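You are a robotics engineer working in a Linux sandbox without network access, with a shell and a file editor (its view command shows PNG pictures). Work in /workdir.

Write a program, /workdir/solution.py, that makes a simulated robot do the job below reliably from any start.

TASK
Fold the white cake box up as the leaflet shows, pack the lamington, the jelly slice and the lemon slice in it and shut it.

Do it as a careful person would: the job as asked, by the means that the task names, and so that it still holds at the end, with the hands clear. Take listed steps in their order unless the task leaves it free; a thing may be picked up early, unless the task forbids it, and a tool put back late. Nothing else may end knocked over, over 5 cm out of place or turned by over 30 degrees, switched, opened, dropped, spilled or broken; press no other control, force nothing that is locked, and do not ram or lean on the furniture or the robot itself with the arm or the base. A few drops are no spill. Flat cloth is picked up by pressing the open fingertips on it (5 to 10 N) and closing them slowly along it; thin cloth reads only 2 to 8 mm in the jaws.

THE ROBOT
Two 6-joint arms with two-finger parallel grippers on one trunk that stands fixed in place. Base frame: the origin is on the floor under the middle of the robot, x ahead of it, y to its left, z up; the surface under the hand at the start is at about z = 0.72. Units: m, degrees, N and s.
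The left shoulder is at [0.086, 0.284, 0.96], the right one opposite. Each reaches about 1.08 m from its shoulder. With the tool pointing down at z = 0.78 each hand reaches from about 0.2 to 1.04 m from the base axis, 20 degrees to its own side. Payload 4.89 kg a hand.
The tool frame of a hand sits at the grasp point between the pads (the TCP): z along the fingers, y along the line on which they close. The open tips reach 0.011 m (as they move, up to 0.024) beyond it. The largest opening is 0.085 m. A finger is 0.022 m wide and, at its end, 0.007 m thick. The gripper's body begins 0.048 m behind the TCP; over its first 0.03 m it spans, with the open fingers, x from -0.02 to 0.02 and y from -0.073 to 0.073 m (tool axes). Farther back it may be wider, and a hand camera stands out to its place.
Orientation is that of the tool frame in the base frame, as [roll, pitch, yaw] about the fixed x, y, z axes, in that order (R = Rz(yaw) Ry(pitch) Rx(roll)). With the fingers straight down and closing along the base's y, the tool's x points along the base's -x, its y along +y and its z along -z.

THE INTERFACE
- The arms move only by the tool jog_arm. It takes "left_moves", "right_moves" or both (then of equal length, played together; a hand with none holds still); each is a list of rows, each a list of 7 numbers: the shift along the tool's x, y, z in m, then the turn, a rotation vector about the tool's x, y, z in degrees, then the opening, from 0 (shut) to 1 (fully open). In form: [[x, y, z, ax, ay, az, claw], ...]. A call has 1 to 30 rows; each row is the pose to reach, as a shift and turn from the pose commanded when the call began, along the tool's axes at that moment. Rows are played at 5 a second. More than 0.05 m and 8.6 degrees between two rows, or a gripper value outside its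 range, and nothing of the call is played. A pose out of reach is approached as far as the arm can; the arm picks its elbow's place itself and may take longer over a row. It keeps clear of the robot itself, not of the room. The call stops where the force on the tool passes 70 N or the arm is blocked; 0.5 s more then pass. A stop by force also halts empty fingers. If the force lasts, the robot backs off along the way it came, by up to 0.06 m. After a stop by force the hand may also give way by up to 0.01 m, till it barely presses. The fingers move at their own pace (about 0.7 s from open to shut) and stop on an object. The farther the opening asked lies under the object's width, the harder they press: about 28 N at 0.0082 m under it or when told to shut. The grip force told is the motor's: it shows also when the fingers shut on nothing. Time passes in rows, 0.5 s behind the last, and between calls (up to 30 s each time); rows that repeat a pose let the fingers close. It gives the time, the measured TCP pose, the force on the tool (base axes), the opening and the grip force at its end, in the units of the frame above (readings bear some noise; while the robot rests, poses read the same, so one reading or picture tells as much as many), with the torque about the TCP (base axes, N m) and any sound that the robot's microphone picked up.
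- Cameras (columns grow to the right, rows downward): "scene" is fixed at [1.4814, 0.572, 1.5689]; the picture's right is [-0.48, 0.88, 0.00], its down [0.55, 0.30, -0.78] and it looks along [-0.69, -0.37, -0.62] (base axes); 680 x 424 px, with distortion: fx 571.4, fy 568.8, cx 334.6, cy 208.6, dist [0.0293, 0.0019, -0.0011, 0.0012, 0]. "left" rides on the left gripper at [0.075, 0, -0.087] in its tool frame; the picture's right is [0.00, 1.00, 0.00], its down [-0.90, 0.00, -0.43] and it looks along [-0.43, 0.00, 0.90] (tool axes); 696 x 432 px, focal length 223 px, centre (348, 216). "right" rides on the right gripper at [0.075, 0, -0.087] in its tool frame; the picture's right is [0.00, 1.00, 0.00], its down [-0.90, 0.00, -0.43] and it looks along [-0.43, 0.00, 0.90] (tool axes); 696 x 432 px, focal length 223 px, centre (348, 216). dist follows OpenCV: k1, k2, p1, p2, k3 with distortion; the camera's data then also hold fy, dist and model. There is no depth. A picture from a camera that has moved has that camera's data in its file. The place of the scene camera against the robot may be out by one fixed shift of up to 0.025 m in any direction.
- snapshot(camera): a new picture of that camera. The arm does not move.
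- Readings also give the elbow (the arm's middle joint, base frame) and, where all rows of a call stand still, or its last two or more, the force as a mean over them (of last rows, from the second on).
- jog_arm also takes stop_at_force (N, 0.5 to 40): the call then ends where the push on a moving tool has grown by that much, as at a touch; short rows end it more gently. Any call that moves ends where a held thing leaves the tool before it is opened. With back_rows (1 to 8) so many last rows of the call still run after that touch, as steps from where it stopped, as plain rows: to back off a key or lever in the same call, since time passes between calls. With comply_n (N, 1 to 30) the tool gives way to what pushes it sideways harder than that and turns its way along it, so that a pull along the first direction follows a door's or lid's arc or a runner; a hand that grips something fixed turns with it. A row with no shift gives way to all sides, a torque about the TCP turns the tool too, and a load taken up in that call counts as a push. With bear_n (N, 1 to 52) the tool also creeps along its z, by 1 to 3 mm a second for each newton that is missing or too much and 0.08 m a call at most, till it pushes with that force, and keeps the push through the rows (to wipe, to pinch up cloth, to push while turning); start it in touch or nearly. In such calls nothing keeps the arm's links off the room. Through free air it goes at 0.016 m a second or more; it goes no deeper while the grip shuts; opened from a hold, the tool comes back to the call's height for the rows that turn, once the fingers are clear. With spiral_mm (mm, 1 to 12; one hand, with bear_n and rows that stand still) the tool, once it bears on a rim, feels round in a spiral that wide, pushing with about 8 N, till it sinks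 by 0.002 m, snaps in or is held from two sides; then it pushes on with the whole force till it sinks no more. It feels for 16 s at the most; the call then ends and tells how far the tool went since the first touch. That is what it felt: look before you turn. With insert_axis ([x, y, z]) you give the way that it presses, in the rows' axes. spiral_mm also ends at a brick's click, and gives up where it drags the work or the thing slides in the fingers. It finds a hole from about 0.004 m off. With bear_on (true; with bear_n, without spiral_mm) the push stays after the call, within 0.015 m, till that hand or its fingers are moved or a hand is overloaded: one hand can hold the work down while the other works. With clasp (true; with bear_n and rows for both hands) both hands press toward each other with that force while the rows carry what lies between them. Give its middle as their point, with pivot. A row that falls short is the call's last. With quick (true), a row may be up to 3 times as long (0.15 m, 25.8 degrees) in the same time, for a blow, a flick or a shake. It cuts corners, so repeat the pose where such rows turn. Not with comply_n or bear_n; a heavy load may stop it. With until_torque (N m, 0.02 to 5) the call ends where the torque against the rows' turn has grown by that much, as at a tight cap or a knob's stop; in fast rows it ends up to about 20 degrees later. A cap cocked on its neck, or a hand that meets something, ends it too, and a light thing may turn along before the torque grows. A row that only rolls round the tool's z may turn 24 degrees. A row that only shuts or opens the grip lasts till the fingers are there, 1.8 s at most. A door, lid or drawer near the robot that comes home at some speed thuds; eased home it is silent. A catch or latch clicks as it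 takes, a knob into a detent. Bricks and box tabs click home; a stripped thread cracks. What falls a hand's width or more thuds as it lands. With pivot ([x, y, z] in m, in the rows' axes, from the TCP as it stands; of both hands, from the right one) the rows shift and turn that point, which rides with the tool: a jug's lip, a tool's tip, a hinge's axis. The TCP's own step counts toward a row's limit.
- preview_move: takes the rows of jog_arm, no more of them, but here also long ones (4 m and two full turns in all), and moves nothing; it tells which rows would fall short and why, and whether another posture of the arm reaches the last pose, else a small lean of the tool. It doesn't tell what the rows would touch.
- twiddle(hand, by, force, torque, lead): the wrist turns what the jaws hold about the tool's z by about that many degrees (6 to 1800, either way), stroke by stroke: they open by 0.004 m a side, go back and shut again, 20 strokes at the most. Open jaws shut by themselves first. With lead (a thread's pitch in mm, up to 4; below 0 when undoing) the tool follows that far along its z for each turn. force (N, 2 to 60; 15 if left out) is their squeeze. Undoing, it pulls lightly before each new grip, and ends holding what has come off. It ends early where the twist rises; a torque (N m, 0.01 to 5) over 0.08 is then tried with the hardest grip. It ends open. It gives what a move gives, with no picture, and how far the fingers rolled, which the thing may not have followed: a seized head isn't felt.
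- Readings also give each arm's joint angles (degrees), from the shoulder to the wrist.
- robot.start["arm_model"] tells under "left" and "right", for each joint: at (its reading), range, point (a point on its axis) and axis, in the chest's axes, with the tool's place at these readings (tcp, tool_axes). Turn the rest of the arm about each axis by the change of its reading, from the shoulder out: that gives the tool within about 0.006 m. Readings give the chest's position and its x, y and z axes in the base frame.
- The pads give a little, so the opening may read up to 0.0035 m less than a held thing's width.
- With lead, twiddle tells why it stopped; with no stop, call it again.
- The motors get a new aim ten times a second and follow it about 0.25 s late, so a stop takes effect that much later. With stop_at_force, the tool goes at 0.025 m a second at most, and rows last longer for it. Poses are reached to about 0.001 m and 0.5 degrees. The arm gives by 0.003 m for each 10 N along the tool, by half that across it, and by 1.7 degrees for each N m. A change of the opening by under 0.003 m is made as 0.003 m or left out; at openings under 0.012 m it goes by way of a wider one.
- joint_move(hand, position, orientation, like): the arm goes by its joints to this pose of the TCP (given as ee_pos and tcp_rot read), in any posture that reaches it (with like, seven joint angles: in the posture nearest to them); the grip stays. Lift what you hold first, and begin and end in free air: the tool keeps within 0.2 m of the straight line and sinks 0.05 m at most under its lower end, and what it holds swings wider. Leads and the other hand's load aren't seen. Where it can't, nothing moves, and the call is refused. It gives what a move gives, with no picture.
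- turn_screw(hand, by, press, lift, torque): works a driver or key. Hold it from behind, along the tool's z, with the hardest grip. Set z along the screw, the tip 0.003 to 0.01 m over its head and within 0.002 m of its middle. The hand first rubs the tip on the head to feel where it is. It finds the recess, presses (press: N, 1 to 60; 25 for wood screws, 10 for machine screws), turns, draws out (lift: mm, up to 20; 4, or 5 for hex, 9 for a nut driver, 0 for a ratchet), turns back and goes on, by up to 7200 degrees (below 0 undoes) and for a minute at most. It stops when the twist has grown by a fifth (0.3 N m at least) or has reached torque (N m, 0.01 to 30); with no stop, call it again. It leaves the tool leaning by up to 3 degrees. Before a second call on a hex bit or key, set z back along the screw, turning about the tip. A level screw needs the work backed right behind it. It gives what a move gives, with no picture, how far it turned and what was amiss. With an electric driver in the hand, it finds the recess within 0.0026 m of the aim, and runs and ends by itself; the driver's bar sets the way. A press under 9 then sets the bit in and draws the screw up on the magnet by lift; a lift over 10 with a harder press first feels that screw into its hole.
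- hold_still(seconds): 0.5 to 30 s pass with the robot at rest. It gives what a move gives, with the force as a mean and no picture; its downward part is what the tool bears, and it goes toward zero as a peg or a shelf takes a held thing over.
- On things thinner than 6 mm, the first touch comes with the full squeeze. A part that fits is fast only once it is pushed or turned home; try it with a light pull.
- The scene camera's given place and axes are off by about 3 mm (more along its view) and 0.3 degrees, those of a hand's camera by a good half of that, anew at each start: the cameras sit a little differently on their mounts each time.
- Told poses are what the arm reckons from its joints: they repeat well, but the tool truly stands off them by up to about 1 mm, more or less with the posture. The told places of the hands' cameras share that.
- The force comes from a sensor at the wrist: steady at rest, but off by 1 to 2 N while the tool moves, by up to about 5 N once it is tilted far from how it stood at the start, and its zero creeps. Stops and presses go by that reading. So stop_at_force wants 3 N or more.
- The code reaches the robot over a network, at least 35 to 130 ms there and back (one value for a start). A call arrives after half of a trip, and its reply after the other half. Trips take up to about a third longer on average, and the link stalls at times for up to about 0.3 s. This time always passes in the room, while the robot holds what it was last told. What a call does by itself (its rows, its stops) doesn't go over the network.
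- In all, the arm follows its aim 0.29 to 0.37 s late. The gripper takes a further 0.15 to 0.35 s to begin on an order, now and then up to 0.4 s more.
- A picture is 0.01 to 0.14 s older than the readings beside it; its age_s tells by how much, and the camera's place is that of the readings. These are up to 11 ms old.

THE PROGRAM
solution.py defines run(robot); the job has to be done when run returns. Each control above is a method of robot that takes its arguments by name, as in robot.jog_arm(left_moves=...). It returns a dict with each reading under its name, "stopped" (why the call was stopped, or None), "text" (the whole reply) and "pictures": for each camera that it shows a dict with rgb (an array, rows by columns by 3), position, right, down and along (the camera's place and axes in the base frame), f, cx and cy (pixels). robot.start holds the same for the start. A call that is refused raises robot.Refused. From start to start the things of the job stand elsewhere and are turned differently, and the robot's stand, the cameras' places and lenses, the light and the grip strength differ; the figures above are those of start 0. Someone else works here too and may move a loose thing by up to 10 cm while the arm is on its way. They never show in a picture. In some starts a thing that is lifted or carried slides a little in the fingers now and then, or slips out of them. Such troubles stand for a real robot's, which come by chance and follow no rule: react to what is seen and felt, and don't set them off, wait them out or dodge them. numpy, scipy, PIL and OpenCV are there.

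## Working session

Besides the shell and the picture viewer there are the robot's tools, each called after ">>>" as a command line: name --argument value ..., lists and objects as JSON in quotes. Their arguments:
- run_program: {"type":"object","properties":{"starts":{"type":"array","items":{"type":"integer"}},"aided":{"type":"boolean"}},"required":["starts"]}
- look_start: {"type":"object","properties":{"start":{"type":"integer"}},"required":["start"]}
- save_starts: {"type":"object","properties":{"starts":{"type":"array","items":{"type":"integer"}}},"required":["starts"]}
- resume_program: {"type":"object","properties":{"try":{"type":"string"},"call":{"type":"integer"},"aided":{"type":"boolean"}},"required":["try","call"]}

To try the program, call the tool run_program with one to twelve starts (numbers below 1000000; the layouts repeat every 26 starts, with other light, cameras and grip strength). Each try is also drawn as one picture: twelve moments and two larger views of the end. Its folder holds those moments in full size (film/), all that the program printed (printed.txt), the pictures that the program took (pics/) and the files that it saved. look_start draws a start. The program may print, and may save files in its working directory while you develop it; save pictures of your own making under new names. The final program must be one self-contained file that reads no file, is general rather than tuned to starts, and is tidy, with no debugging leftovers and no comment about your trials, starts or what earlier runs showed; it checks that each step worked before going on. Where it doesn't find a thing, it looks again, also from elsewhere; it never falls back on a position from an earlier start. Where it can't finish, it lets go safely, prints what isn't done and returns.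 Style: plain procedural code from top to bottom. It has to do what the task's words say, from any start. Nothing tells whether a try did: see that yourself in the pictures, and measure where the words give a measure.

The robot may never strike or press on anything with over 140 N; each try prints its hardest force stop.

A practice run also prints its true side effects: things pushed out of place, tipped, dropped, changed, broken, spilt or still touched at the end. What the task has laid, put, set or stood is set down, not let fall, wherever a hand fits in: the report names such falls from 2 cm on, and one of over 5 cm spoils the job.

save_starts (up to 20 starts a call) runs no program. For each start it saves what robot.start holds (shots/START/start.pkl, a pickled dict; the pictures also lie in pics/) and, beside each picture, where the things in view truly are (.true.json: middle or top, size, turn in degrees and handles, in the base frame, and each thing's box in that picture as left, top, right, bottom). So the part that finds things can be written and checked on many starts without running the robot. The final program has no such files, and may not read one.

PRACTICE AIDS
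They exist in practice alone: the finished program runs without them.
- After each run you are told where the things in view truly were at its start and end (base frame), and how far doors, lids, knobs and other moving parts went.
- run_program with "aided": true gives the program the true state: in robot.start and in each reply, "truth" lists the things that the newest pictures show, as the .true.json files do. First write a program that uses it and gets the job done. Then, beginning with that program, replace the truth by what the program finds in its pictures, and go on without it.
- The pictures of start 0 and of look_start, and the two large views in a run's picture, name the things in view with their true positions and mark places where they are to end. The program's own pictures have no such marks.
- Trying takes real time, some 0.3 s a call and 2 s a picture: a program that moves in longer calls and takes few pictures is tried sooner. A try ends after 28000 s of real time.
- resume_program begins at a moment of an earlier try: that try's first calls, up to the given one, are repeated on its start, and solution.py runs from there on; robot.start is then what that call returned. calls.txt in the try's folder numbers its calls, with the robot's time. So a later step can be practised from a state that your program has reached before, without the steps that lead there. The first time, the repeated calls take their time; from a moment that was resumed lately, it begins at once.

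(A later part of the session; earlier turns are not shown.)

```bash
cd /workdir && wc -l parts/*.py solution.py && cat res.sh mk.sh
```

```text
   138 parts/a_head.py
   298 parts/b_arm.py
    85 parts/c_box.py
   285 parts/d_eyes.py
   114 parts/d_things.py
   200 parts/d_view.py
    49 parts/dev.py
     1 parts/dev_model.py
    38 parts/dev_truth.py
   317 parts/e_fold.py
    98 parts/f_lid.py
   166 parts/f_pack.py
   119 parts/f_room.py
    79 parts/f_zmain.py
  1987 solution.py
  3974 total
# usage: sh res.sh RUN CALL [extra python]  -> solution.py resumes there; no args -> plain
cd /workdir
if [ -z "$1" ]; then : > exp.py; else
python3 - "$@" <<'PY'
import sys,base64,zlib
b=base64.b64encode(zlib.compress(open(f'runs/{sys.argv[1]}/ck{int(sys.argv[2]):03d}.pkl','rb').read())).decode()
open('exp.py','w').write(f"_run=run\ndef run(robot):\n    resume(robot,'{b}')\n    {sys.argv[3] if len(sys.argv)>3 else 'pass'}\n    _run(robot)\n")
PY
fi
sh mk.sh
cd /workdir; cat parts/a_head.py parts/b_arm.py parts/c_box.py $(ls parts/d_*.py) parts/e_fold.py $(ls parts/f_*.py 2>/dev/null) parts/dev.py parts/dev_model.py parts/dev_truth.py exp.py > solution.py; python3 -m py_compile solution.py; date
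```

```bash
cd /workdir && cat parts/a_head.py parts/b_arm.py
```

```text
"""Fold the cake box as its leaflet shows, pack the three cakes and shut the lid.

Lengths are in mm and angles in degrees, except where the robot's own metres are converted.
The box frame has its origin on the table under the middle of the box's floor, X toward the
front wall, Y to the left of that and Z up.  A pose of a hand is the 7-vector
[x, y, z, yaw, lean_x, lean_y, grip] in the base frame: the TCP, the bearing of the side that
carries the camera, the lean of the wrist away from the vertical, and the opening (0 to 1).
"""
import itertools
import re
from types import SimpleNamespace

import cv2
import numpy as np
from scipy import ndimage, optimize
from scipy.spatial import cKDTree
from scipy.spatial.transform import Rotation

HANDS = ("left", "right")
CAMERAS = (*HANDS, "scene")
UP = np.array([0.0, 0.0, 1.0])

# The blank.
CARD = 3.0          # thickness
HALF_X = 86.5       # floor, middle to the creases of the front and back walls
HALF_Y = 81.5       # floor, middle to the creases of the sides
WALL = 53.0         # height of the walls
EAR_X = 83.0        # middle of a side to the crease of an ear
TOP = 6.8           # width of the front wall's top
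INNER = 50.0        # inner wall without its tabs
LID = 163.0
LID_HALF = 77.0
WING = 44.0
FLAP = 43.0
NOSE_X = -HALF_X - WALL - LID   # crease of the flap in the flat blank

S = SimpleNamespace()   # what the program knows of the robot and the table


class Failed(Exception):
    """A step that could not be done."""


# ---------------------------------------------------------------- geometry

def sind(angle):
    return np.sin(np.radians(angle))


def cosd(angle):
    return np.cos(np.radians(angle))


def heading(angle):
    """The level unit vector with this bearing."""
    return np.array([cosd(angle), sind(angle), 0.0])


def bearing(vector):
    return np.degrees(np.arctan2(vector[1], vector[0]))


def wrap(angle):
    return (angle + 180.0) % 360.0 - 180.0


def turn_about(axis, angle):
    return cv2.Rodrigues(np.asarray(axis, float) * np.radians(angle))[0]


def to_base(points, place=None):
    """Points of the box frame (or of the frame at place = x, y, yaw) in the base frame."""
    x, y, yaw = S.box if place is None else place
    return np.asarray(points, float) @ turn_about(UP, yaw).T + [x, y, S.table]


def to_box(points, place=None):
    x, y, yaw = S.box if place is None else place
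    return (np.asarray(points, float) - [x, y, S.table]) @ turn_about(UP, yaw)


def other(hand):
    return HANDS[1 - HANDS.index(hand)]


def tool_axes(poses):
    """The rotation matrix of the tool for one pose or many."""
    poses = np.asarray(poses, float)
    axes = [turn_about((-lean_y, lean_x, 0), 1) @ turn_about(UP, yaw) * [1, -1, -1]
            for yaw, lean_x, lean_y in poses.reshape(-1, 7)[:, 3:6]]
    return np.reshape(axes, (*poses.shape[:-1], 3, 3))


def tip_reach(grip):
    """How far the fingertips stand beyond the TCP at this opening."""
    return np.interp(grip, [0, 0.25, 0.5, 0.75, 1], [24, 23.6, 21.6, 17.6, 11])


def pose_at(point, yaw, lean=(0, 0, 0), grip=0.0, part=(0, 0), place=None):
    """The pose that puts the fingertips on a point (or many such); point, yaw and lean are in the box frame.

    part is the spot of the fingertips that is meant, along the tool's x and y from their middle.
    """
    turn = (S.box if place is None else place)[2]
    pose = np.zeros((*np.shape(yaw), 7))
    pose[..., 3], pose[..., 6] = np.add(yaw, turn), grip
    pose[..., 4:6] = (np.asarray(lean, float) @ turn_about(UP, turn).T)[..., :2]
    pose[..., :3] = to_base(point, place) - tool_axes(pose) @ [part[0], part[1], tip_reach(grip)]
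    return pose


def raised(pose, height):
    """The same pose with the TCP this high over the table, unless it is higher already."""
    pose = np.array(pose, float)
    pose[..., 2] = np.maximum(pose[..., 2], S.table + height)
    return pose


def drawn_back(pose, distance, grip=None):
    """The same pose, this far back along the fingers, and perhaps with another opening."""
    pose = np.array(pose, float)
    pose[:3] -= distance * tool_axes(pose)[:, 2]
    pose[6] = pose[6] if grip is None else grip
    return pose


def shifted(pose, old, new):
    """A pose (or many) taken along with a thing that goes from one place to another."""
    pose, turn = np.array(pose, float), new[2] - old[2]
    pose[..., :3] = to_base(to_box(pose[..., :3], old), new)
    pose[..., 3] += turn
    pose[..., 4:6] = pose[..., 4:6] @ turn_about(UP, turn)[:2, :2].T
    return pose


def apart(old, new):
    """About how far a thing's points move between two places."""
    return np.linalg.norm(np.subtract(new, old) * [1, 1, 2], axis=-1)


# ---------------------------------------------------------------- the arms' shape

# Spheres (x, y, z, radius) in the tool frame: the fingers shut and open, then the rigid rest.
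FINGERS_SHUT = np.array([[0, 2, 12, 12], [0, 4, -6, 13], [0, 15, -25, 18], [0, 28, -45, 21], [0, 42, -65, 22]], float)
FINGERS_OPEN = np.array([[0, 46, 0, 12], [0, 48, -18, 13], [0, 55, -36, 18], [0, 54, -56, 21], [0, 50, -78, 22]], float)
HAND_BODY = np.array([[0, 0, -72, 28], [0, 12, -100, 37], [0, -12, -100, 37], [0, 0, -135, 42], [0, 0, -170, 42],
                      [0, 0, -205, 42], [0, 0, -242, 48], [0, 0, -265, 42], [82, 0, -100, 27], [52, 0, -120, 18],
                      [-46, 0, -84, 27], [-46, 0, -116, 27], [-40, 0, -178, 14]], float)
FINGER_SPHERES = 2 * len(FINGERS_SHUT)
HAND_SPHERES = FINGER_SPHERES + len(HAND_BODY)


def read_arm_model(start):
    """The link lengths and the shoulder of each arm, from the robot's own model."""
    S.arm = {}
    for hand in HANDS:
        model = start["arm_model"][hand]
        point = 1000 * (np.array(model["point"]) @ np.array(start["chest axes"]) + start["chest position"])
        tcp = 1000 * (np.array(model["tcp"]) @ np.array(start["chest axes"]) + start["chest position"])
        across = np.array(model["axis"][1]) @ np.array(start["chest axes"])
        offsets = (point - point[0]) @ across
        flat = point - np.outer(offsets, across)
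        wrist = np.array(model["axis"][5]) @ np.array(start["chest axes"])
        neck = abs((point[6] - point[5]) @ wrist)
        centre = point[5] + wrist * ((point[6] - point[5]) @ wrist)
        S.arm[hand] = SimpleNamespace(
            base=point[0], offsets=offsets, neck=neck, tool=np.linalg.norm(tcp - centre),
            upper=np.linalg.norm(flat[3] - flat[1]), fore=np.linalg.norm(flat[4] - flat[3]))


def arm_spheres(hand, poses):
    """Spheres that cover the arm at each pose, the wrist's roll, and the reach that is left."""
    arm = S.arm[hand]
    poses = np.atleast_2d(poses)
    axes = tool_axes(poses)
    x, z = axes[:, :, 0], axes[:, :, 2]
    centre = poses[:, :3] - arm.tool * z
    span = centre - arm.base
    radius = np.maximum(np.hypot(span[:, 0], span[:, 1]), 1.2 * abs(arm.offsets[5]))
    swing = np.arctan2(span[:, 1], span[:, 0]) - np.arcsin(arm.offsets[5] / radius)
    ahead = np.stack([np.cos(swing), np.sin(swing), 0 * swing], 1)
    across = np.cross(UP, ahead)
    neck = np.cross(z, across)
    neck /= np.linalg.norm(neck, axis=1, keepdims=True)
    knuckle = centre - arm.neck * neck
    wrist = knuckle + (arm.offsets[4] - arm.offsets[5]) * across
    roll = np.degrees(np.arctan2(np.sum(np.cross(neck, x) * z, 1), -np.sum(neck * x, 1)))
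    out, high = np.sum((wrist - arm.base) * ahead, 1), wrist[:, 2] - arm.base[2]
    stretch = np.hypot(out, high)
    rise = np.arctan2(high, out) + np.arccos(np.clip(
        (arm.upper ** 2 + stretch ** 2 - arm.fore ** 2) / (2 * arm.upper * stretch), -1, 1))
    elbow = arm.base + arm.upper * (np.cos(rise)[:, None] * ahead + np.sin(rise)[:, None] * UP)
    grip = poses[:, 6, None, None]
    fingers = FINGERS_SHUT * (1 - grip) + FINGERS_OPEN * grip
    local = np.concatenate([fingers, fingers * [1, -1, 1, 1], np.broadcast_to(HAND_BODY, (len(poses), *HAND_BODY.shape))], 1)
    centres = [poses[:, None, :3] + np.einsum("nij,nkj->nki", axes, local[:, :, :3])]
    radii = list(local[0, :, 3])
    outward = np.sign(arm.offsets[4] - arm.offsets[5]) * across
    for a, b, count, size in ((centre, knuckle - 20 * neck, 4, 45), (knuckle, wrist + 20 * outward, 5, 45),
                              (wrist, elbow + arm.offsets[3] * across, 9, 46),
                              (elbow + arm.offsets[1] * across, arm.base + arm.offsets[1] * across, 7, 62)):
        share = np.linspace(0, 1, count)[None, :, None]
        centres.append(a[:, None] * (1 - share) + b[:, None] * share)
        radii += [size] * count
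    spare = np.minimum(arm.upper + arm.fore - stretch, stretch - 180)
    return SimpleNamespace(centres=np.concatenate(centres, 1), radii=np.array(radii), roll=roll,
                           spare=spare, swing=np.degrees(swing))


def unwound(hand, path):
    """The path with its yaw written so that plain interpolation keeps the wrist's roll in range."""
    path = np.array(path, float, ndmin=2)
    arm = arm_spheres(hand, path)
    path[:, 3] += 360 * np.round((arm.swing + 180 + arm.roll - path[:, 3]) / 360)
    return path


def room_clearance(arm, touched=()):
    """At each pose, the room of an arm from its limits and the things about; fingers that are down need table under them."""
    tips = arm.centres[:, [0, len(FINGERS_SHUT)]]
    room = [4 * (171 - np.abs(arm.roll)), arm.spare - 8,
            (arm.centres[:, FINGER_SPHERES:, 2] - arm.radii[FINGER_SPHERES:]).min(1) - S.table - 10,
            np.where(tips[..., 2] < S.table + 20, on_table(tips) - 10, 100).min(1)]
    return np.min(room + [clearance(arm, tree) for name, tree in S.obstacles.items() if name not in touched], 0)


def path_clearance(arm):
    """The same along a path, on which the wrist cannot roll through its stop."""
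    return np.where(np.abs(np.diff(arm.roll, prepend=arm.roll[0])) > 180, -100.0, room_clearance(arm))


def clearance(arm, tree, first=0):
    """At each pose, the room between an arm (from this sphere on) and the points of a search tree."""
    if tree is None:
        return np.full(len(arm.centres), 100.0)
    distance = tree.query(arm.centres[:, first:], distance_upper_bound=100)[0]
    return (np.minimum(distance, 100) - arm.radii[first:]).min(1)


def mutual_clearance(one, two):
    """At each pose, the room between two arms; one of them may stand still."""
    distance = np.linalg.norm(one.centres[:, :, None] - two.centres[:, None], axis=3)
    return (distance - one.radii[:, None] - two.radii).min((1, 2))


def filled(path, step=25.0, turn=12.0):
    """The path with poses put in, so that no two lie farther apart than this."""
    path = np.array(path, float, ndmin=2)
    rows = [path[0]]
    for a, b in zip(path, path[1:]):
        count = int(np.ceil(max(np.linalg.norm(b[:3] - a[:3]) / step, np.linalg.norm(b[3:6] - a[3:6]) / turn, 1)))
        rows += [a + (b - a) * k / count for k in range(1, count + 1)]
    return np.array(rows)


# ---------------------------------------------------------------- moving

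def measured_pose(hand):
    axes = Rotation.from_euler("xyz", S.last[hand + "_tcp_rot"], degrees=True).as_matrix()
    hinge = np.cross(UP, -axes[:, 2])
    tilt = np.degrees(np.arctan2(np.linalg.norm(hinge), -axes[2, 2]))
    hinge /= max(np.linalg.norm(hinge), 1e-9)
    yaw = bearing(turn_about(hinge, -tilt) @ axes[:, 0])
    pose = [*(1000 * np.array(S.last[hand + "_ee_pos"])), yaw, hinge[1] * tilt, -hinge[0] * tilt, S.pose[hand][6]]
    return unwound(hand, pose)[0]


def fingertip(hand, part=(0, 0)):
    """Where the fingertips are, in the box frame."""
    pose = measured_pose(hand)
    return to_box(pose[:3] + tool_axes(pose) @ [part[0], part[1], tip_reach(pose[6])])


def gap_of(hand):
    return 1000 * S.last[hand + "_width"]


def force(hand):
    """The force on the tool, in the axes of the box."""
    return np.array(S.last[hand + "_force"]) @ turn_about(UP, S.box[2])


def play(rows, **options):
    """Play rows of poses, given for one hand or both; tell why the robot stopped, if it did, and note in which row."""
    count = max(len(poses) for poses in rows.values())
    rows = {hand: np.array([*poses, *[poses[-1]] * (count - len(poses))]) for hand, poses in rows.items()}
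    for chunk in np.array_split(np.arange(count), int(np.ceil(count / 30))):
        moves = {}
        for hand, poses in rows.items():
            axes = tool_axes(S.pose[hand])
            shifts = (poses[chunk, :3] - S.pose[hand][:3]) @ axes / 1000
            turns = Rotation.from_matrix(axes.T @ tool_axes(poses[chunk])).as_rotvec(degrees=True)
            moves[hand + "_moves"] = np.column_stack([shifts, turns, np.clip(poses[chunk, 6], 0, 1)]).tolist()
        try:
            S.last = S.robot.jog_arm(**moves, **options)
        except S.robot.Refused as refusal:
            raise Failed(f"a move was refused: {refusal}")
        trace()
        stopped = S.last["stopped"]
        row = re.search(r"row (\d+)", stopped or "")
        S.row = chunk[:int(row[1])][-1] if row else chunk[-1]
        for hand, poses in rows.items():
            S.pose[hand] = poses[S.row].copy()
            if stopped or "bear_n" in options:
                S.pose[hand] = measured_pose(hand)
        short = [hand for hand in rows if f"{hand} hand out of reach" in S.last["text"]]
        for hand in short:
            if np.linalg.norm(measured_pose(hand)[:3] - S.pose[hand][:3]) > 2:
                S.pose[hand], stopped = measured_pose(hand), stopped or "out of reach"
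        if stopped:
            return stopped
    return None


def glide_rows(start, goal, speed):
    """Rows from start to goal (for any number of hands) that speed up and slow down gently."""
    need = max(max(np.linalg.norm(goal[hand][:3] - start[hand][:3]) / speed,
                   np.linalg.norm(goal[hand][3:6] - start[hand][3:6]) / 8.0) for hand in goal)
    ramp = np.array([0.2, 0.5, 0.8])
    for count in itertools.count(2):
        pace = np.minimum(np.r_[ramp, np.ones(count)][:count], np.r_[ramp, np.ones(count)][:count][::-1])
        if pace.sum() >= need:
            break
    share = (np.cumsum(pace) / pace.sum())[:, None]
    return {hand: start[hand] * (1 - share) + goal[hand] * share for hand in goal}


def glide(legs, speed=42.0):
    """Move through free air, in straight legs; each leg gives the goal of one hand or both."""
    hands = [hand for hand in HANDS if any(hand in leg for leg in legs)]
    now = {hand: S.pose[hand] for hand in hands}
    calls = [{hand: [] for hand in hands}]
    for leg in legs:
        goal = {hand: unwound(hand, leg[hand])[0] if hand in leg else now[hand] for hand in hands}
        if all(np.abs(goal[hand] - now[hand]).max() < 0.01 for hand in hands):
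            continue
        rows = glide_rows(now, goal, speed)
        if len(calls[-1][hands[0]]) + len(rows[hands[0]]) > 30:
            calls.append({hand: [] for hand in hands})
        for hand in hands:
            calls[-1][hand] += list(rows[hand])
        now = goal
    for rows in calls:
        stopped = hands and rows[hands[0]] and play(rows)
        if stopped:
            raise Failed("a hand was stopped on its way: " + stopped)


def stroke(hand, path, step=5.0, **options):
    """Follow a path of poses at an even, slow pace; card that turns between the fingers is no reason to stop."""
    rows = filled([S.pose[hand], *unwound(hand, path)], step, 7.0)[1:]
    for _ in range(8):
        stopped = play({hand: rows}, **options)
        if not stopped or "left the tool" not in stopped:
            break
        rows = filled([S.pose[hand], *rows[S.row:]], step, 7.0)[1:]
    if stopped and "stop_at_force" not in options:
        raise Failed("a hand was stopped at work: " + stopped)
    return stopped


def resync(hands=HANDS):
    """In free air: take over the measured pose where a push has left the commanded one unknown."""
    for hand in hands:
        pose = measured_pose(hand)
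        if np.linalg.norm(pose[:3] - S.pose[hand][:3]) > 1.5 or np.linalg.norm(pose[3:6] - S.pose[hand][3:6]) > 0.8:
            S.pose[hand] = pose


def route_dip(start, legs, margin=25.0):
    """How much tighter than the margin a route gets, apart from leaving a tight start or nearing a tight end."""
    now, poses = dict(start), {hand: [] for hand in HANDS}
    for leg in legs:
        goal = {**now, **leg}
        count = 1 + max(len(filled([now[hand], goal[hand]])) for hand in HANDS)
        for hand in HANDS:
            poses[hand] += list(np.linspace(now[hand], goal[hand], count))
        now = goal
    arms, card = [arm_spheres(hand, np.array(poses[hand])) for hand in HANDS], standing_card()
    room = np.minimum([mutual_clearance(*arms), *(path_clearance(arm) for arm in arms),
                       *(clearance(arm, card) + 10 for arm in arms)], margin)
    level = np.minimum(np.maximum.accumulate(room, 1), np.maximum.accumulate(room[:, ::-1], 1)[:, ::-1])
    return (level - room).max()


def parked(hand, height=330.0):
    """A pose high up on the hand's own side, out of the other's way."""
    side = np.sign(S.arm[hand].base[1])
    return unwound(hand, [520, side * 330, S.table + height, 180, 0, 0, S.pose[hand][6]])[0]


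def overhead(hand, pose, height):
    """The pose raised to this height, and drawn toward the shoulder where it would be out of reach up there."""
    pose = raised(pose, height)
    short = 30 - arm_spheres(hand, pose).spare[0]
    if short > 0 and pose[0] > 450:
        pose[:3] += 1.1 * short * heading(bearing(S.arm[hand].base - pose[:3]))
    return pose


def routes(start, goals, low):
    """Ways to these goals, the simple ones first; a hand without a goal stays where it is."""
    for height in (*low, S.over, S.over + 100, max(S.over + 150, 380)):
        lifted = {hand: overhead(hand, start[hand], height) for hand in goals}
        above = {hand: overhead(hand, goals[hand], height) for hand in goals}
        aside = {hand: parked(hand, max(height, 330)) for hand in goals}
        yield [lifted, above, goals]
        if len(goals) == 1:
            yield [lifted, aside, above, goals]
            continue
        for a, b in (HANDS, HANDS[::-1]):
            yield [lifted, {a: above[a]}, {b: above[b]}, goals]
            yield [lifted, {a: aside[a]}, {b: above[b]}, {a: above[a]}, goals]
        yield [lifted, aside, above, goals]
        for (a, b), (c, d) in itertools.product((HANDS, HANDS[::-1]), repeat=2):
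            yield [{a: lifted[a]}, {a: aside[a]}, {b: lifted[b]}, {b: aside[b]},
                   {c: above[c]}, {c: goals[c]}, {d: above[d]}, {d: goals[d]}]


def travel(goals, *low, speed=42.0):
    """Bring one hand or both to these poses, over the box and clear of each other and the leaflet."""
    resync(goals)
    start = {hand: S.pose[hand] for hand in HANDS}
    best = (np.inf, None)
    for route in routes(start, {hand: unwound(hand, goal)[0] for hand, goal in goals.items()}, low):
        dip = route_dip(start, route)
        if dip < best[0]:
            best = (dip, route)
        if dip < 5:
            break
    if best[0] > 1 or len(best[1]) > 3:
        note("travel dip", best[0], len(best[1]))
    if best[0] > 20:
        raise Failed("no free way for the hands")
    glide(best[1], speed)
    resync(goals)
```

```bash
cd /workdir && cat parts/c_box.py parts/e_fold.py
```

```text
# ---------------------------------------------------------------- the box's shape

SIDE = {1: "left", -1: "right"}
END = {1: "front", -1: "back"}


def both_halves(half):
    return half + [(x, -y) for x, y in half[::-1]]


def blank_panels():
    """Each panel: its parent, a point of its crease, the bearing in which it lies, its outline."""
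    rim, roll, hinge = HALF_X + WALL, HALF_X + WALL + TOP, -HALF_X - WALL
    tip, nose = roll + INNER, hinge - LID
    panels = {
        "floor": (None, (0, 0), 0, both_halves([(HALF_X, HALF_Y), (-HALF_X, HALF_Y)])),
        "front wall": ("floor", (HALF_X, 0), 0, both_halves([(rim, HALF_Y), (HALF_X, HALF_Y)])),
        "wall top": ("front wall", (rim, 0), 0, both_halves([(roll, 78), (rim, 78)])),
        "inner wall": ("wall top", (roll, 0), 0, both_halves(
            [(tip, 27), (tip + 3, 29), (tip + 3, 60), (tip, 62), (tip, 75.5), (roll, 78)])),
        "back wall": ("floor", (-HALF_X, 0), 180, both_halves([(-HALF_X, HALF_Y), (hinge, HALF_Y)])),
        "lid": ("back wall", (hinge, 0), 180, both_halves([(hinge, LID_HALF), (nose, LID_HALF)])),
        "flap": ("lid", (nose, 0), 180, both_halves([(nose, 72), (nose - FLAP, 60)])),
    }
    for sy in SIDE:
        edge = HALF_Y + WALL - 0.7
        outline = [(EAR_X, HALF_Y), (EAR_X, edge), (-EAR_X, edge), (-EAR_X, HALF_Y)]
        panels[f"{SIDE[sy]} side"] = ("floor", (0, sy * HALF_Y), sy * 90, [(x, sy * y) for x, y in outline])
        outline = [(-145.5, LID_HALF), (-148, 87.5), (-158.5, 100), (-175.5, 111.3), (-194, 121), (-277, 121), (-293.8, LID_HALF)]
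        panels[f"{SIDE[sy]} wing"] = ("lid", (-225, sy * LID_HALF), sy * 90, [(x, sy * y) for x, y in outline])
        for sx in END:
            outline = [(EAR_X, 85), (142, 85), (142, 121.7), (123, 131.7), (EAR_X, 131.7)]
            panels[f"{SIDE[sy]} {END[sx]} ear"] = (f"{SIDE[sy]} side", (sx * EAR_X, sy * 108), 90 - sx * 90,
                                                   [(sx * x, sy * y) for x, y in outline])
    return panels


PANELS = blank_panels()


def panel_frame(name, folds):
    """The turn and shift that take a panel from the flat blank to where these folds put it."""
    parent, crease, outward, _ = PANELS[name]
    if parent is None:
        return np.eye(3), np.zeros(3)
    turn = turn_about(np.cross(heading(outward), UP), folds.get(name, 0.0))
    crease = np.array([*crease, CARD / 2])
    outer, shift = panel_frame(parent, folds)
    return outer @ turn, outer @ (crease - turn @ crease) + shift


def on_panel(name, points, folds, depth=CARD / 2):
    """Points (x, y) of the flat blank, on a folded panel; depth is 0 on its outer face."""
    turn, shift = panel_frame(name, folds)
    points = np.asarray(points, float)
    return np.concatenate([points, np.full((*points.shape[:-1], 1), depth)], -1) @ turn.T + shift


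def panel_grid(name, pitch):
    """Points all over a flat panel and along its outline."""
    outline = np.array(PANELS[name][3], float)
    low, high = outline.min(0), outline.max(0)
    grid = np.mgrid[low[0]:high[0]:pitch, low[1]:high[1]:pitch].reshape(2, -1).T
    inside = [cv2.pointPolygonTest(outline.astype(np.float32), (float(x), float(y)), False) >= 0 for x, y in grid]
    rim = [np.linspace(a, b, int(np.linalg.norm(b - a) / pitch) + 2) for a, b in zip(outline, np.roll(outline, -1, 0))]
    return np.vstack([grid[inside], *rim])


PANEL_GRIDS = {name: panel_grid(name, 9.0) for name in PANELS}


def standing_card(*changes, only=PANELS):
    """A search tree of the card that stands up now, or will after each of these changes of its folds."""
    points = np.vstack([on_panel(name, PANEL_GRIDS[name], {**S.folds, **change})
                        for change in ({}, *changes) for name in only])
    points = points[points[:, 2] > 10]
    return cKDTree(to_base(points)) if len(points) else None


def set_folds(folds):
    """Note how the creases stand, and so how high the hands must travel."""
    S.folds.update(folds)
    S.over = 75 + max(40, *(on_panel(name, PANELS[name][3], S.folds)[:, 2].max() for name in PANELS))


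# ---------------------------------------------------------------- one hand holds, the other works

def presses(spots):
    """Ways to press on one of these spots (cost, x, y) of the card: the cost, and the pose with its way out."""
    leans = [(0, way) for way in range(0, 180, 45)] + [(lean, way) for lean in (12, 22, 32) for way in range(0, 360, 45)]
    rows = np.array([(cost + 0.15 * lean, x, y, CARD + 0.2 * lean, way + flip, *(lean * heading(way)))
                     for cost, x, y in spots for lean, way in leans for flip in (0, 180)])
    poses = pose_at(rows[:, 1:4], rows[:, 4], rows[:, 5:])
    return rows[:, 0], np.stack([poses, raised(poses, 90)], 1)


def usable_holds(hand, holds, card):
    """The holds that this hand has room for, the best first, with the spheres of its arm."""
    costs, poses = holds
    arm = arm_spheres(hand, poses.reshape(-1, 7))
    room = np.minimum(room_clearance(arm), clearance(arm, card) + 10).reshape(len(poses), -1).min(1).clip(max=25)
    order = [k for k in np.argsort(costs - room) if room[k] > 3]
    return costs[order], room[order], poses[order, 0], arm.centres[::poses.shape[1]][order]


def gaps(arm, others):
    """The room between an arm in all of its poses and each of many standing arms."""
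    middle = others.mean((0, 1))
    a, b = (arm.centres - middle).reshape(-1, 3).astype(np.float32), (others - middle).reshape(-1, 3).astype(np.float32)
    distance = np.sqrt(np.maximum((a * a).sum(1)[:, None] + (b * b).sum(1) - 2 * a @ b.T, 0))
    nearest = (distance - np.tile(arm.radii, len(arm.centres)).astype(np.float32)[:, None]).min(0)
    return (nearest.reshape(len(others), -1) - arm.radii).min(1)


def choose_hands(job, enough=np.inf):
    """Share out a job (ways to work, holds, card to keep off) for the most room, or just enough; None if there is none."""
    ways, holds, card = job
    best = None
    for worker in HANDS:
        usable = None
        for cost, style, path in ways:
            poses = filled([raised(path[0], S.over), *path], 40, 30)
            arm = arm_spheres(worker, poses[np.linspace(0, len(poses) - 1, min(len(poses), 16)).astype(int)])
            own_room = min(path_clearance(arm).min(), 25)
            if own_room <= 0 or own_room < enough < np.inf:
                continue
            costs, rooms, poses, spheres = usable = usable or usable_holds(other(worker), holds, card)
            for k in range(0, len(costs), 16):
                part = slice(k, k + 16)
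                room = np.minimum(rooms[part], own_room)
                if best and (room - costs[part]).max() - cost <= best.score and enough == np.inf:
                    continue
                room = np.minimum(room, gaps(arm, spheres[part]))
                score = np.where(room > 0, room - (costs[part] + cost if enough == np.inf else 0), -np.inf)
                if score.max() > (best.score if best else -np.inf):
                    best = SimpleNamespace(score=score.max(), worker=worker, holder=other(worker), style=style,
                                           start=path[0], hold=poses[part][score.argmax()])
                if best and best.score >= enough:
                    return best
    return best


def press(hand, pose, push):
    """Come down on the card at this pose and keep bearing on it; tell whether it was there."""
    if stroke(hand, [pose + [0, 0, 5, 0, 0, 0, 0]], stop_at_force=8):
        return False
    if not stroke(hand, [pose - [0, 0, 6, 0, 0, 0, 0]], step=2.0, stop_at_force=4):
        return False
    down = tool_axes(S.pose[hand]).T @ -UP
    play({hand: [S.pose[hand]] * 4}, bear_n=push, bear_on=True, insert_axis=down.tolist())
    S.holding = hand
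    return True


def let_go():
    """Lift the holding hand off the card."""
    if S.holding:
        hand, S.holding = S.holding, None
        stroke(hand, [S.pose[hand] + [0, 0, rise, 0, 0, 0, 0] for rise in (10, 16, 30)], step=8.0)
        S.pose[hand] = measured_pose(hand)


def set_up(name, push):
    """Bring the hands to the job on a panel, with one of them holding the box down; give the other and its style."""
    for _ in range(4):
        choice, planned = make_room(name), S.box
        note(name, "choice", round(choice.score), choice.worker, choice.style, "hold", to_box(choice.hold[:3]).round(), (choice.hold[3] - S.box[2]).round(), choice.hold[4:6].round())
        travel({choice.holder: raised(choice.hold, 105), choice.worker: raised(choice.start, S.over)})
        if not see_box(HANDS):
            find_box()
        elif apart(planned, S.box) < 10:
            hold = shifted(choice.hold, planned, S.box)
            stroke(choice.holder, [raised(hold, 105)])
            if press(choice.holder, hold, push) and see_box([choice.worker]) and apart(planned, S.box) < 12:
                return choice.worker, choice.style
            let_go()
    raise Failed("the box could not be held down")


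def finish(name, folds):
    """Lift both hands off the box and see how the panel stays."""
    let_go()
    set_folds(folds)
    glide([{each: raised(S.pose[each], S.over) for each in HANDS}])
    find_box(name)


def dwell(seconds):
    S.last = S.robot.hold_still(seconds=seconds)
    trace()


# ---------------------------------------------------------------- raising a flat panel

JAW = 85.0          # the widest opening
FINGER = 12.0       # thickness of a finger with the block behind its pad

# Card springs back by about two fifths, so each crease is bent well past the angle that it is to keep.
# For each panel: its width, the angle to bend it to, the seconds to keep it there, and where to hold the blank.
FLAT = {"flap": (FLAP, 122, 3, [(0, -185, 0), (2, -200, 0), (1, -185, 25), (1, -185, -25), (3, -150, 0)])}
for sy in SIDE:
    FLAT[f"{SIDE[sy]} side"] = (WALL, 152, 5, [(0, 0, -sy * 45), (2, 0, -sy * 30), (3, 30, -sy * 45), (3, -30, -sy * 45)])
    FLAT[f"{SIDE[sy]} wing"] = (WING, 161, 5, [(0, -225, -sy * 40), (2, -225, -sy * 25), (1, -195, -sy * 40), (1, -255, -sy * 40)])


def further(name):
    """How much further than usual to bend a panel that has sprung back too far."""
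    fold = S.folds.get(name, 0)
    return min((STEPS[name].after[name] - fold) / 0.6, 7) if fold > 45 else 0


def pad_poses(name, skew, along=0.0):
    """A maker of poses for work across the crease of a panel, with the fingers closing across it.

    It takes the distance out from the crease and the height of the lower edge of the outer finger's pad,
    the gap between the pads, and the outward lean of the wrist.
    """
    _, crease, outward, _ = PANELS[name]

    def pad(distance, height, gap=66.0, lean=3.5):
        point = np.array([*crease, height]) + distance * heading(outward) + along * heading(outward + 90)
        return pose_at(point, outward + skew, lean * heading(outward), gap / JAW, (0, gap / 2 * sind(skew)))
    return pad


def lift_edge(hand, name, width, skew, squeeze=15.0, clear=6.0):
    """Press the pad on the edge of a flat panel, lift it by friction till its crease takes a set, and get under it."""
    pad, out = pad_poses(name, skew), heading(PANELS[name][2])
    for _ in range(3):
        glide([{hand: pad(width + clear, 9)}])
        if not stroke(hand, [pad(width + clear, -5)], step=2.0, stop_at_force=3):
            raise Failed("no table under the lifting hand")
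        low = fingertip(hand, (0, 33 * sind(skew)))[2] - 0.4
        rest = force(hand) @ out
        reach = width - squeeze / 2.8
        for _ in range(3):
            stroke(hand, [pad(reach, low)] * 2, step=2.5)
            missing = squeeze - (force(hand) @ out - rest)
            note("  edge", low, reach - width, fingertip(hand, (0, 33 * sind(skew))), force(hand))
            if abs(missing) < 3.0:
                break
            reach -= np.clip(missing / 2.6, -3, 4)
        stroke(hand, [pad(reach * cosd(a), low + (width + reach) / 2 * sind(a)) for a in np.linspace(0, 40, 7)])
        held = force(hand) @ out - rest > 3.0
        note("  lifted", held, force(hand), truth_folds())
        stroke(hand, [pad(width + 1, width * 0.62), pad(width + 8, width * 0.45), pad(width + 8, 9)], step=8.0)
        if held:
            return
    raise Failed(f"the edge of the {name} slipped off the pad")


def bend_paths(name, skew, lean):
    """The ways of a pad that takes a panel at its lifted edge and pushes it over, and comes away again."""
    width, angle = FLAT[name][0], FLAT[name][1] + further(name)
    pad, below = pad_poses(name, skew), width * 0.2
    path = [pad(width + 6, 1.8)]
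    for a in (14, 25, 37, 50, 63, 76):
        tilt = np.interp(a, [30, 80], [3.5, lean])
        height = max(1.8, CARD / 2 * (1 - cosd(a)) + width * sind(a) - below)
        on_edge = width * cosd(a) + CARD / 2 * sind(a) - below * np.tan(np.radians(tilt)) - 1.0
        on_face = (height - CARD / 2) / np.tan(np.radians(a)) + CARD / 2 / sind(a)
        path.append(pad(max(on_edge, on_face), height, np.interp(a, [35, 80], [66, 32]), tilt))
    radius = width - below
    path += [pad(radius * cosd(a) + CARD / 2 * sind(a), CARD / 2 * (1 - cosd(a)) + radius * sind(a), 32, lean)
             for a in np.linspace(90, angle, 7)]
    return path, [*path[:6:-1], pad(25, width - 8, 60, lean), pad(28, width + 25, 60, lean)]


def flat_job(name):
    ways = [(0.1 * abs(lean - 12), (skew, lean), sum(bend_paths(name, skew, lean), []))
            for lean in (12, 4, 20) for skew in (90, -90)]
    return ways, presses(FLAT[name][3]), standing_card({name: 90}, {name: FLAT[name][1]})


def fold_flat_panel(name):
    """Raise a panel that lies on the table and keep it bent well past upright, so that it stays standing."""
    width, _, seconds, _ = FLAT[name]
    hand, (skew, lean) = set_up(name, 35)
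    if S.folds.get(name, 0) < 12:
        lift_edge(hand, name, width, skew)
    over, away = bend_paths(name, skew, lean)
    stroke(hand, over)
    dwell(seconds)
    note("  pushed", force(hand), truth_folds())
    stroke(hand, away, step=12.0)
    finish(name, STEPS[name].after)


# ---------------------------------------------------------------- the ears

EARS = {f"{SIDE[sy]} {END[sx]} ear": (sx, sy) for sx in END for sy in SIDE}


def ear_paths(name, yaw, lean):
    """The fingertip's way round the crease of an ear, from outside till the ear is bent far in, and its way out."""
    sx, sy = EARS[name]
    stand = S.folds[f"{SIDE[sy]} side"]
    centre = np.array([sx * EAR_X, sy * (HALF_Y + 12 / np.tan(np.radians(stand))), 13.0])
    path = []
    for a in np.linspace(S.folds.get(name, 0.0) - 18, (158 if sx > 0 else 162) + further(name), 13):
        along, ahead = np.array([sx * cosd(a), -sy * sind(a), 0]), np.array([-sx * sind(a), -sy * cosd(a), 0])
        skew = bearing(ahead) - yaw
        tip = centre + 42 * along - (CARD / 2 + 11 * abs(cosd(skew)) + FINGER * abs(sind(skew))) * ahead
        if not path:
            path.append(pose_at(tip - 18 * ahead, yaw, -lean * ahead))
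        path.append(pose_at(tip, yaw, -lean * ahead))
    return path, [*path[-2:-9:-1], raised(path[-8], 110)]


def ear_job(name):
    sx, sy = EARS[name]
    ways = [(cost + yaw % 90 / 30, (yaw, lean), sum(ear_paths(name, yaw, lean), []))
            for cost, lean in ((0, 12), (4, 4)) for yaw in range(0, 360, 45)]
    spots = [(0, -sx * x, -sy * y) for x, y in ((30, 30), (40, 0), (0, 35), (45, 40), (-20, 45), (50, -30))]
    return ways, presses(spots), standing_card({name: 90})


def fold_ear(name):
    hand, style = set_up(name, 25)
    inward, away = ear_paths(name, *style)
    glide([{hand: inward[0]}])
    stroke(hand, inward, step=7.0)
    dwell(4)
    note("  ear", force(hand), truth_folds())
    stroke(hand, away, step=10.0)
    finish(name, STEPS[name].after)


# ---------------------------------------------------------------- the front wall

# How the creases stand once the tabs hold the front together, and how they may stand if these do not.
TRAY = {"front wall": 90, "wall top": 84, "inner wall": 96, "left side": 90, "right side": 90, "left front ear": 90, "right front ear": 90}
UNROLLED = [dict(zip(TRAY, (wall, top, inner, 84, 84, 86, 86)))
            for wall in range(0, 70, 10) for top, inner in ((0, 0), (10, 10), (40, 10), (83, 9), (80, 25), (75, 38), (75, 52))]


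def on_inner_wall(wall, top, inner, radius):
    """A point of the inner wall's outer face at these folds, as distance from the front crease and height."""
    folds = {"front wall": wall, "wall top": top, "inner wall": inner}
    x, _, z = on_panel("inner wall", (HALF_X + WALL + TOP + radius, 0), folds, 0)
    return np.array([x - HALF_X, z])


def roll_paths(skew):
    """The ways of the fingers that crease the front wall's top, raise the wall, turn the inner wall down and pinch it home."""
    pad, wall = pad_poses("front wall", skew), S.folds.get("front wall", 0)
    crease = [pad(WALL + TOP + INNER + 6, 1.8)]
    crease += [pad(*on_inner_wall(*folds, INNER) - [2, 8.5]) for folds in
               ((0, 8, 6), (6, 13, 9), (12, 21, 12), (17, 32, 13), (18, 45, 14), (15, 60, 14))]
    crease += [pad(*on_inner_wall(*folds, radius)) for *folds, radius in
               ((9, 78, 14, 42), (3, 98, 14, 41), (0, 118, 14, 39), (0, 138, 14, 37), (0, 150, 14, 37))]
    rise = [pad(56 * cosd(wall) + 9 + wall / 10, max(1.8, 56 * sind(wall) - 15), min(72 + wall / 4, JAW))]
    rise += [pad(56 * cosd(a) + 2.5 * sind(a), max(1.8, 56 * sind(a) - 9), gap, lean) for a, gap, lean in
             ((14, 72, 3), (25, 72, 3), (37, 76, 5), (50, 80, 12), (62, 82, 22), (75, 82, 33), (86, 82, 42)) if a > wall]
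    rise += [pad(5, 47, 54, 42)] * 3
    for fold, lean in ((-35, 39), (-20, 29), (-5, 18), (15, 6), (30, 0), (45, 0)):
        distance, height = on_inner_wall(90, 90, fold, 37)
        rise.append(pad(2, height - (2 - distance) * np.tan(np.radians(lean)), (2 - distance) / cosd(lean), lean))
    # The tips go below the inner wall's end before they close, or they would hold its tabs down on the floor.
    pinch = [pad(2 + min(0, gap - 10) / 2, height, gap, 0) for height, gap in
             ((20, 42), (12, 42), (6, 41), (6, 35), (6, 29), (6.3, 25), (6.8, 21), (7.4, 17), (8, 13), (8.6, 9), (9, 0)) for _ in range(3)]
    return crease, rise, pinch


def roll_job(name):
    ways = [(0, skew, sum(roll_paths(skew), [])) for skew in (90, -90)]
    return ways, presses([(0, -50, 0), (2, -35, 0), (1, -45, 20), (1, -45, -20), (2, -40, 40), (2, -40, -40)]), standing_card()


def roll_front_wall(name):
    """Raise the front wall and roll the inner wall down over the ears, till its tabs click into the floor."""
    def show(tag):
        note(tag, fingertip(hand, (0, S.last[hand + "_width"] * 500 * sind(skew))), force(hand), round(S.last[hand + "_width"] * 1000), truth_folds())

    hand, skew = set_up(name, 35)
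    pad = pad_poses(name, skew)
    crease, rise, pinch = roll_paths(skew)
    if S.folds.get("wall top", 0) < 60:
        lift_edge(hand, "inner wall", INNER, skew)
        stroke(hand, crease)
        dwell(3)
        stroke(hand, [*crease[:6:-1], pad(WALL + 30, 35), pad(WALL + 25, 12)], step=12.0)
        show("  creased")
    else:
        glide([{hand: raised(rise[0], S.over)}, {hand: rise[0]}], speed=20.0)
    if S.folds.get(name, 0) < 12:
        lift_edge(hand, name, WALL + 4, skew, squeeze=13.0, clear=12.0)
    stroke(hand, rise, step=4.0)
    show("  roll")
    for _ in range(3):
        for k in range(0, len(pinch), 6):
            stroke(hand, pinch[k:k + 6], step=4.0)
            show("  pinch")
        home = gap_of(hand) < 12
        if home:
            break
        stroke(hand, [pinch[6]] * 4)
    stroke(hand, [pad(-3, 5, 0, 0)] * 2 + [pad(11.6, 17, 30, 0)] * 3 if home else [pad(45, 30, JAW, 0)])
    stroke(hand, [raised(S.pose[hand], 100)], step=10.0)
    finish(name, TRAY if home else {name: 50, "wall top": 75, "inner wall": 38})
```

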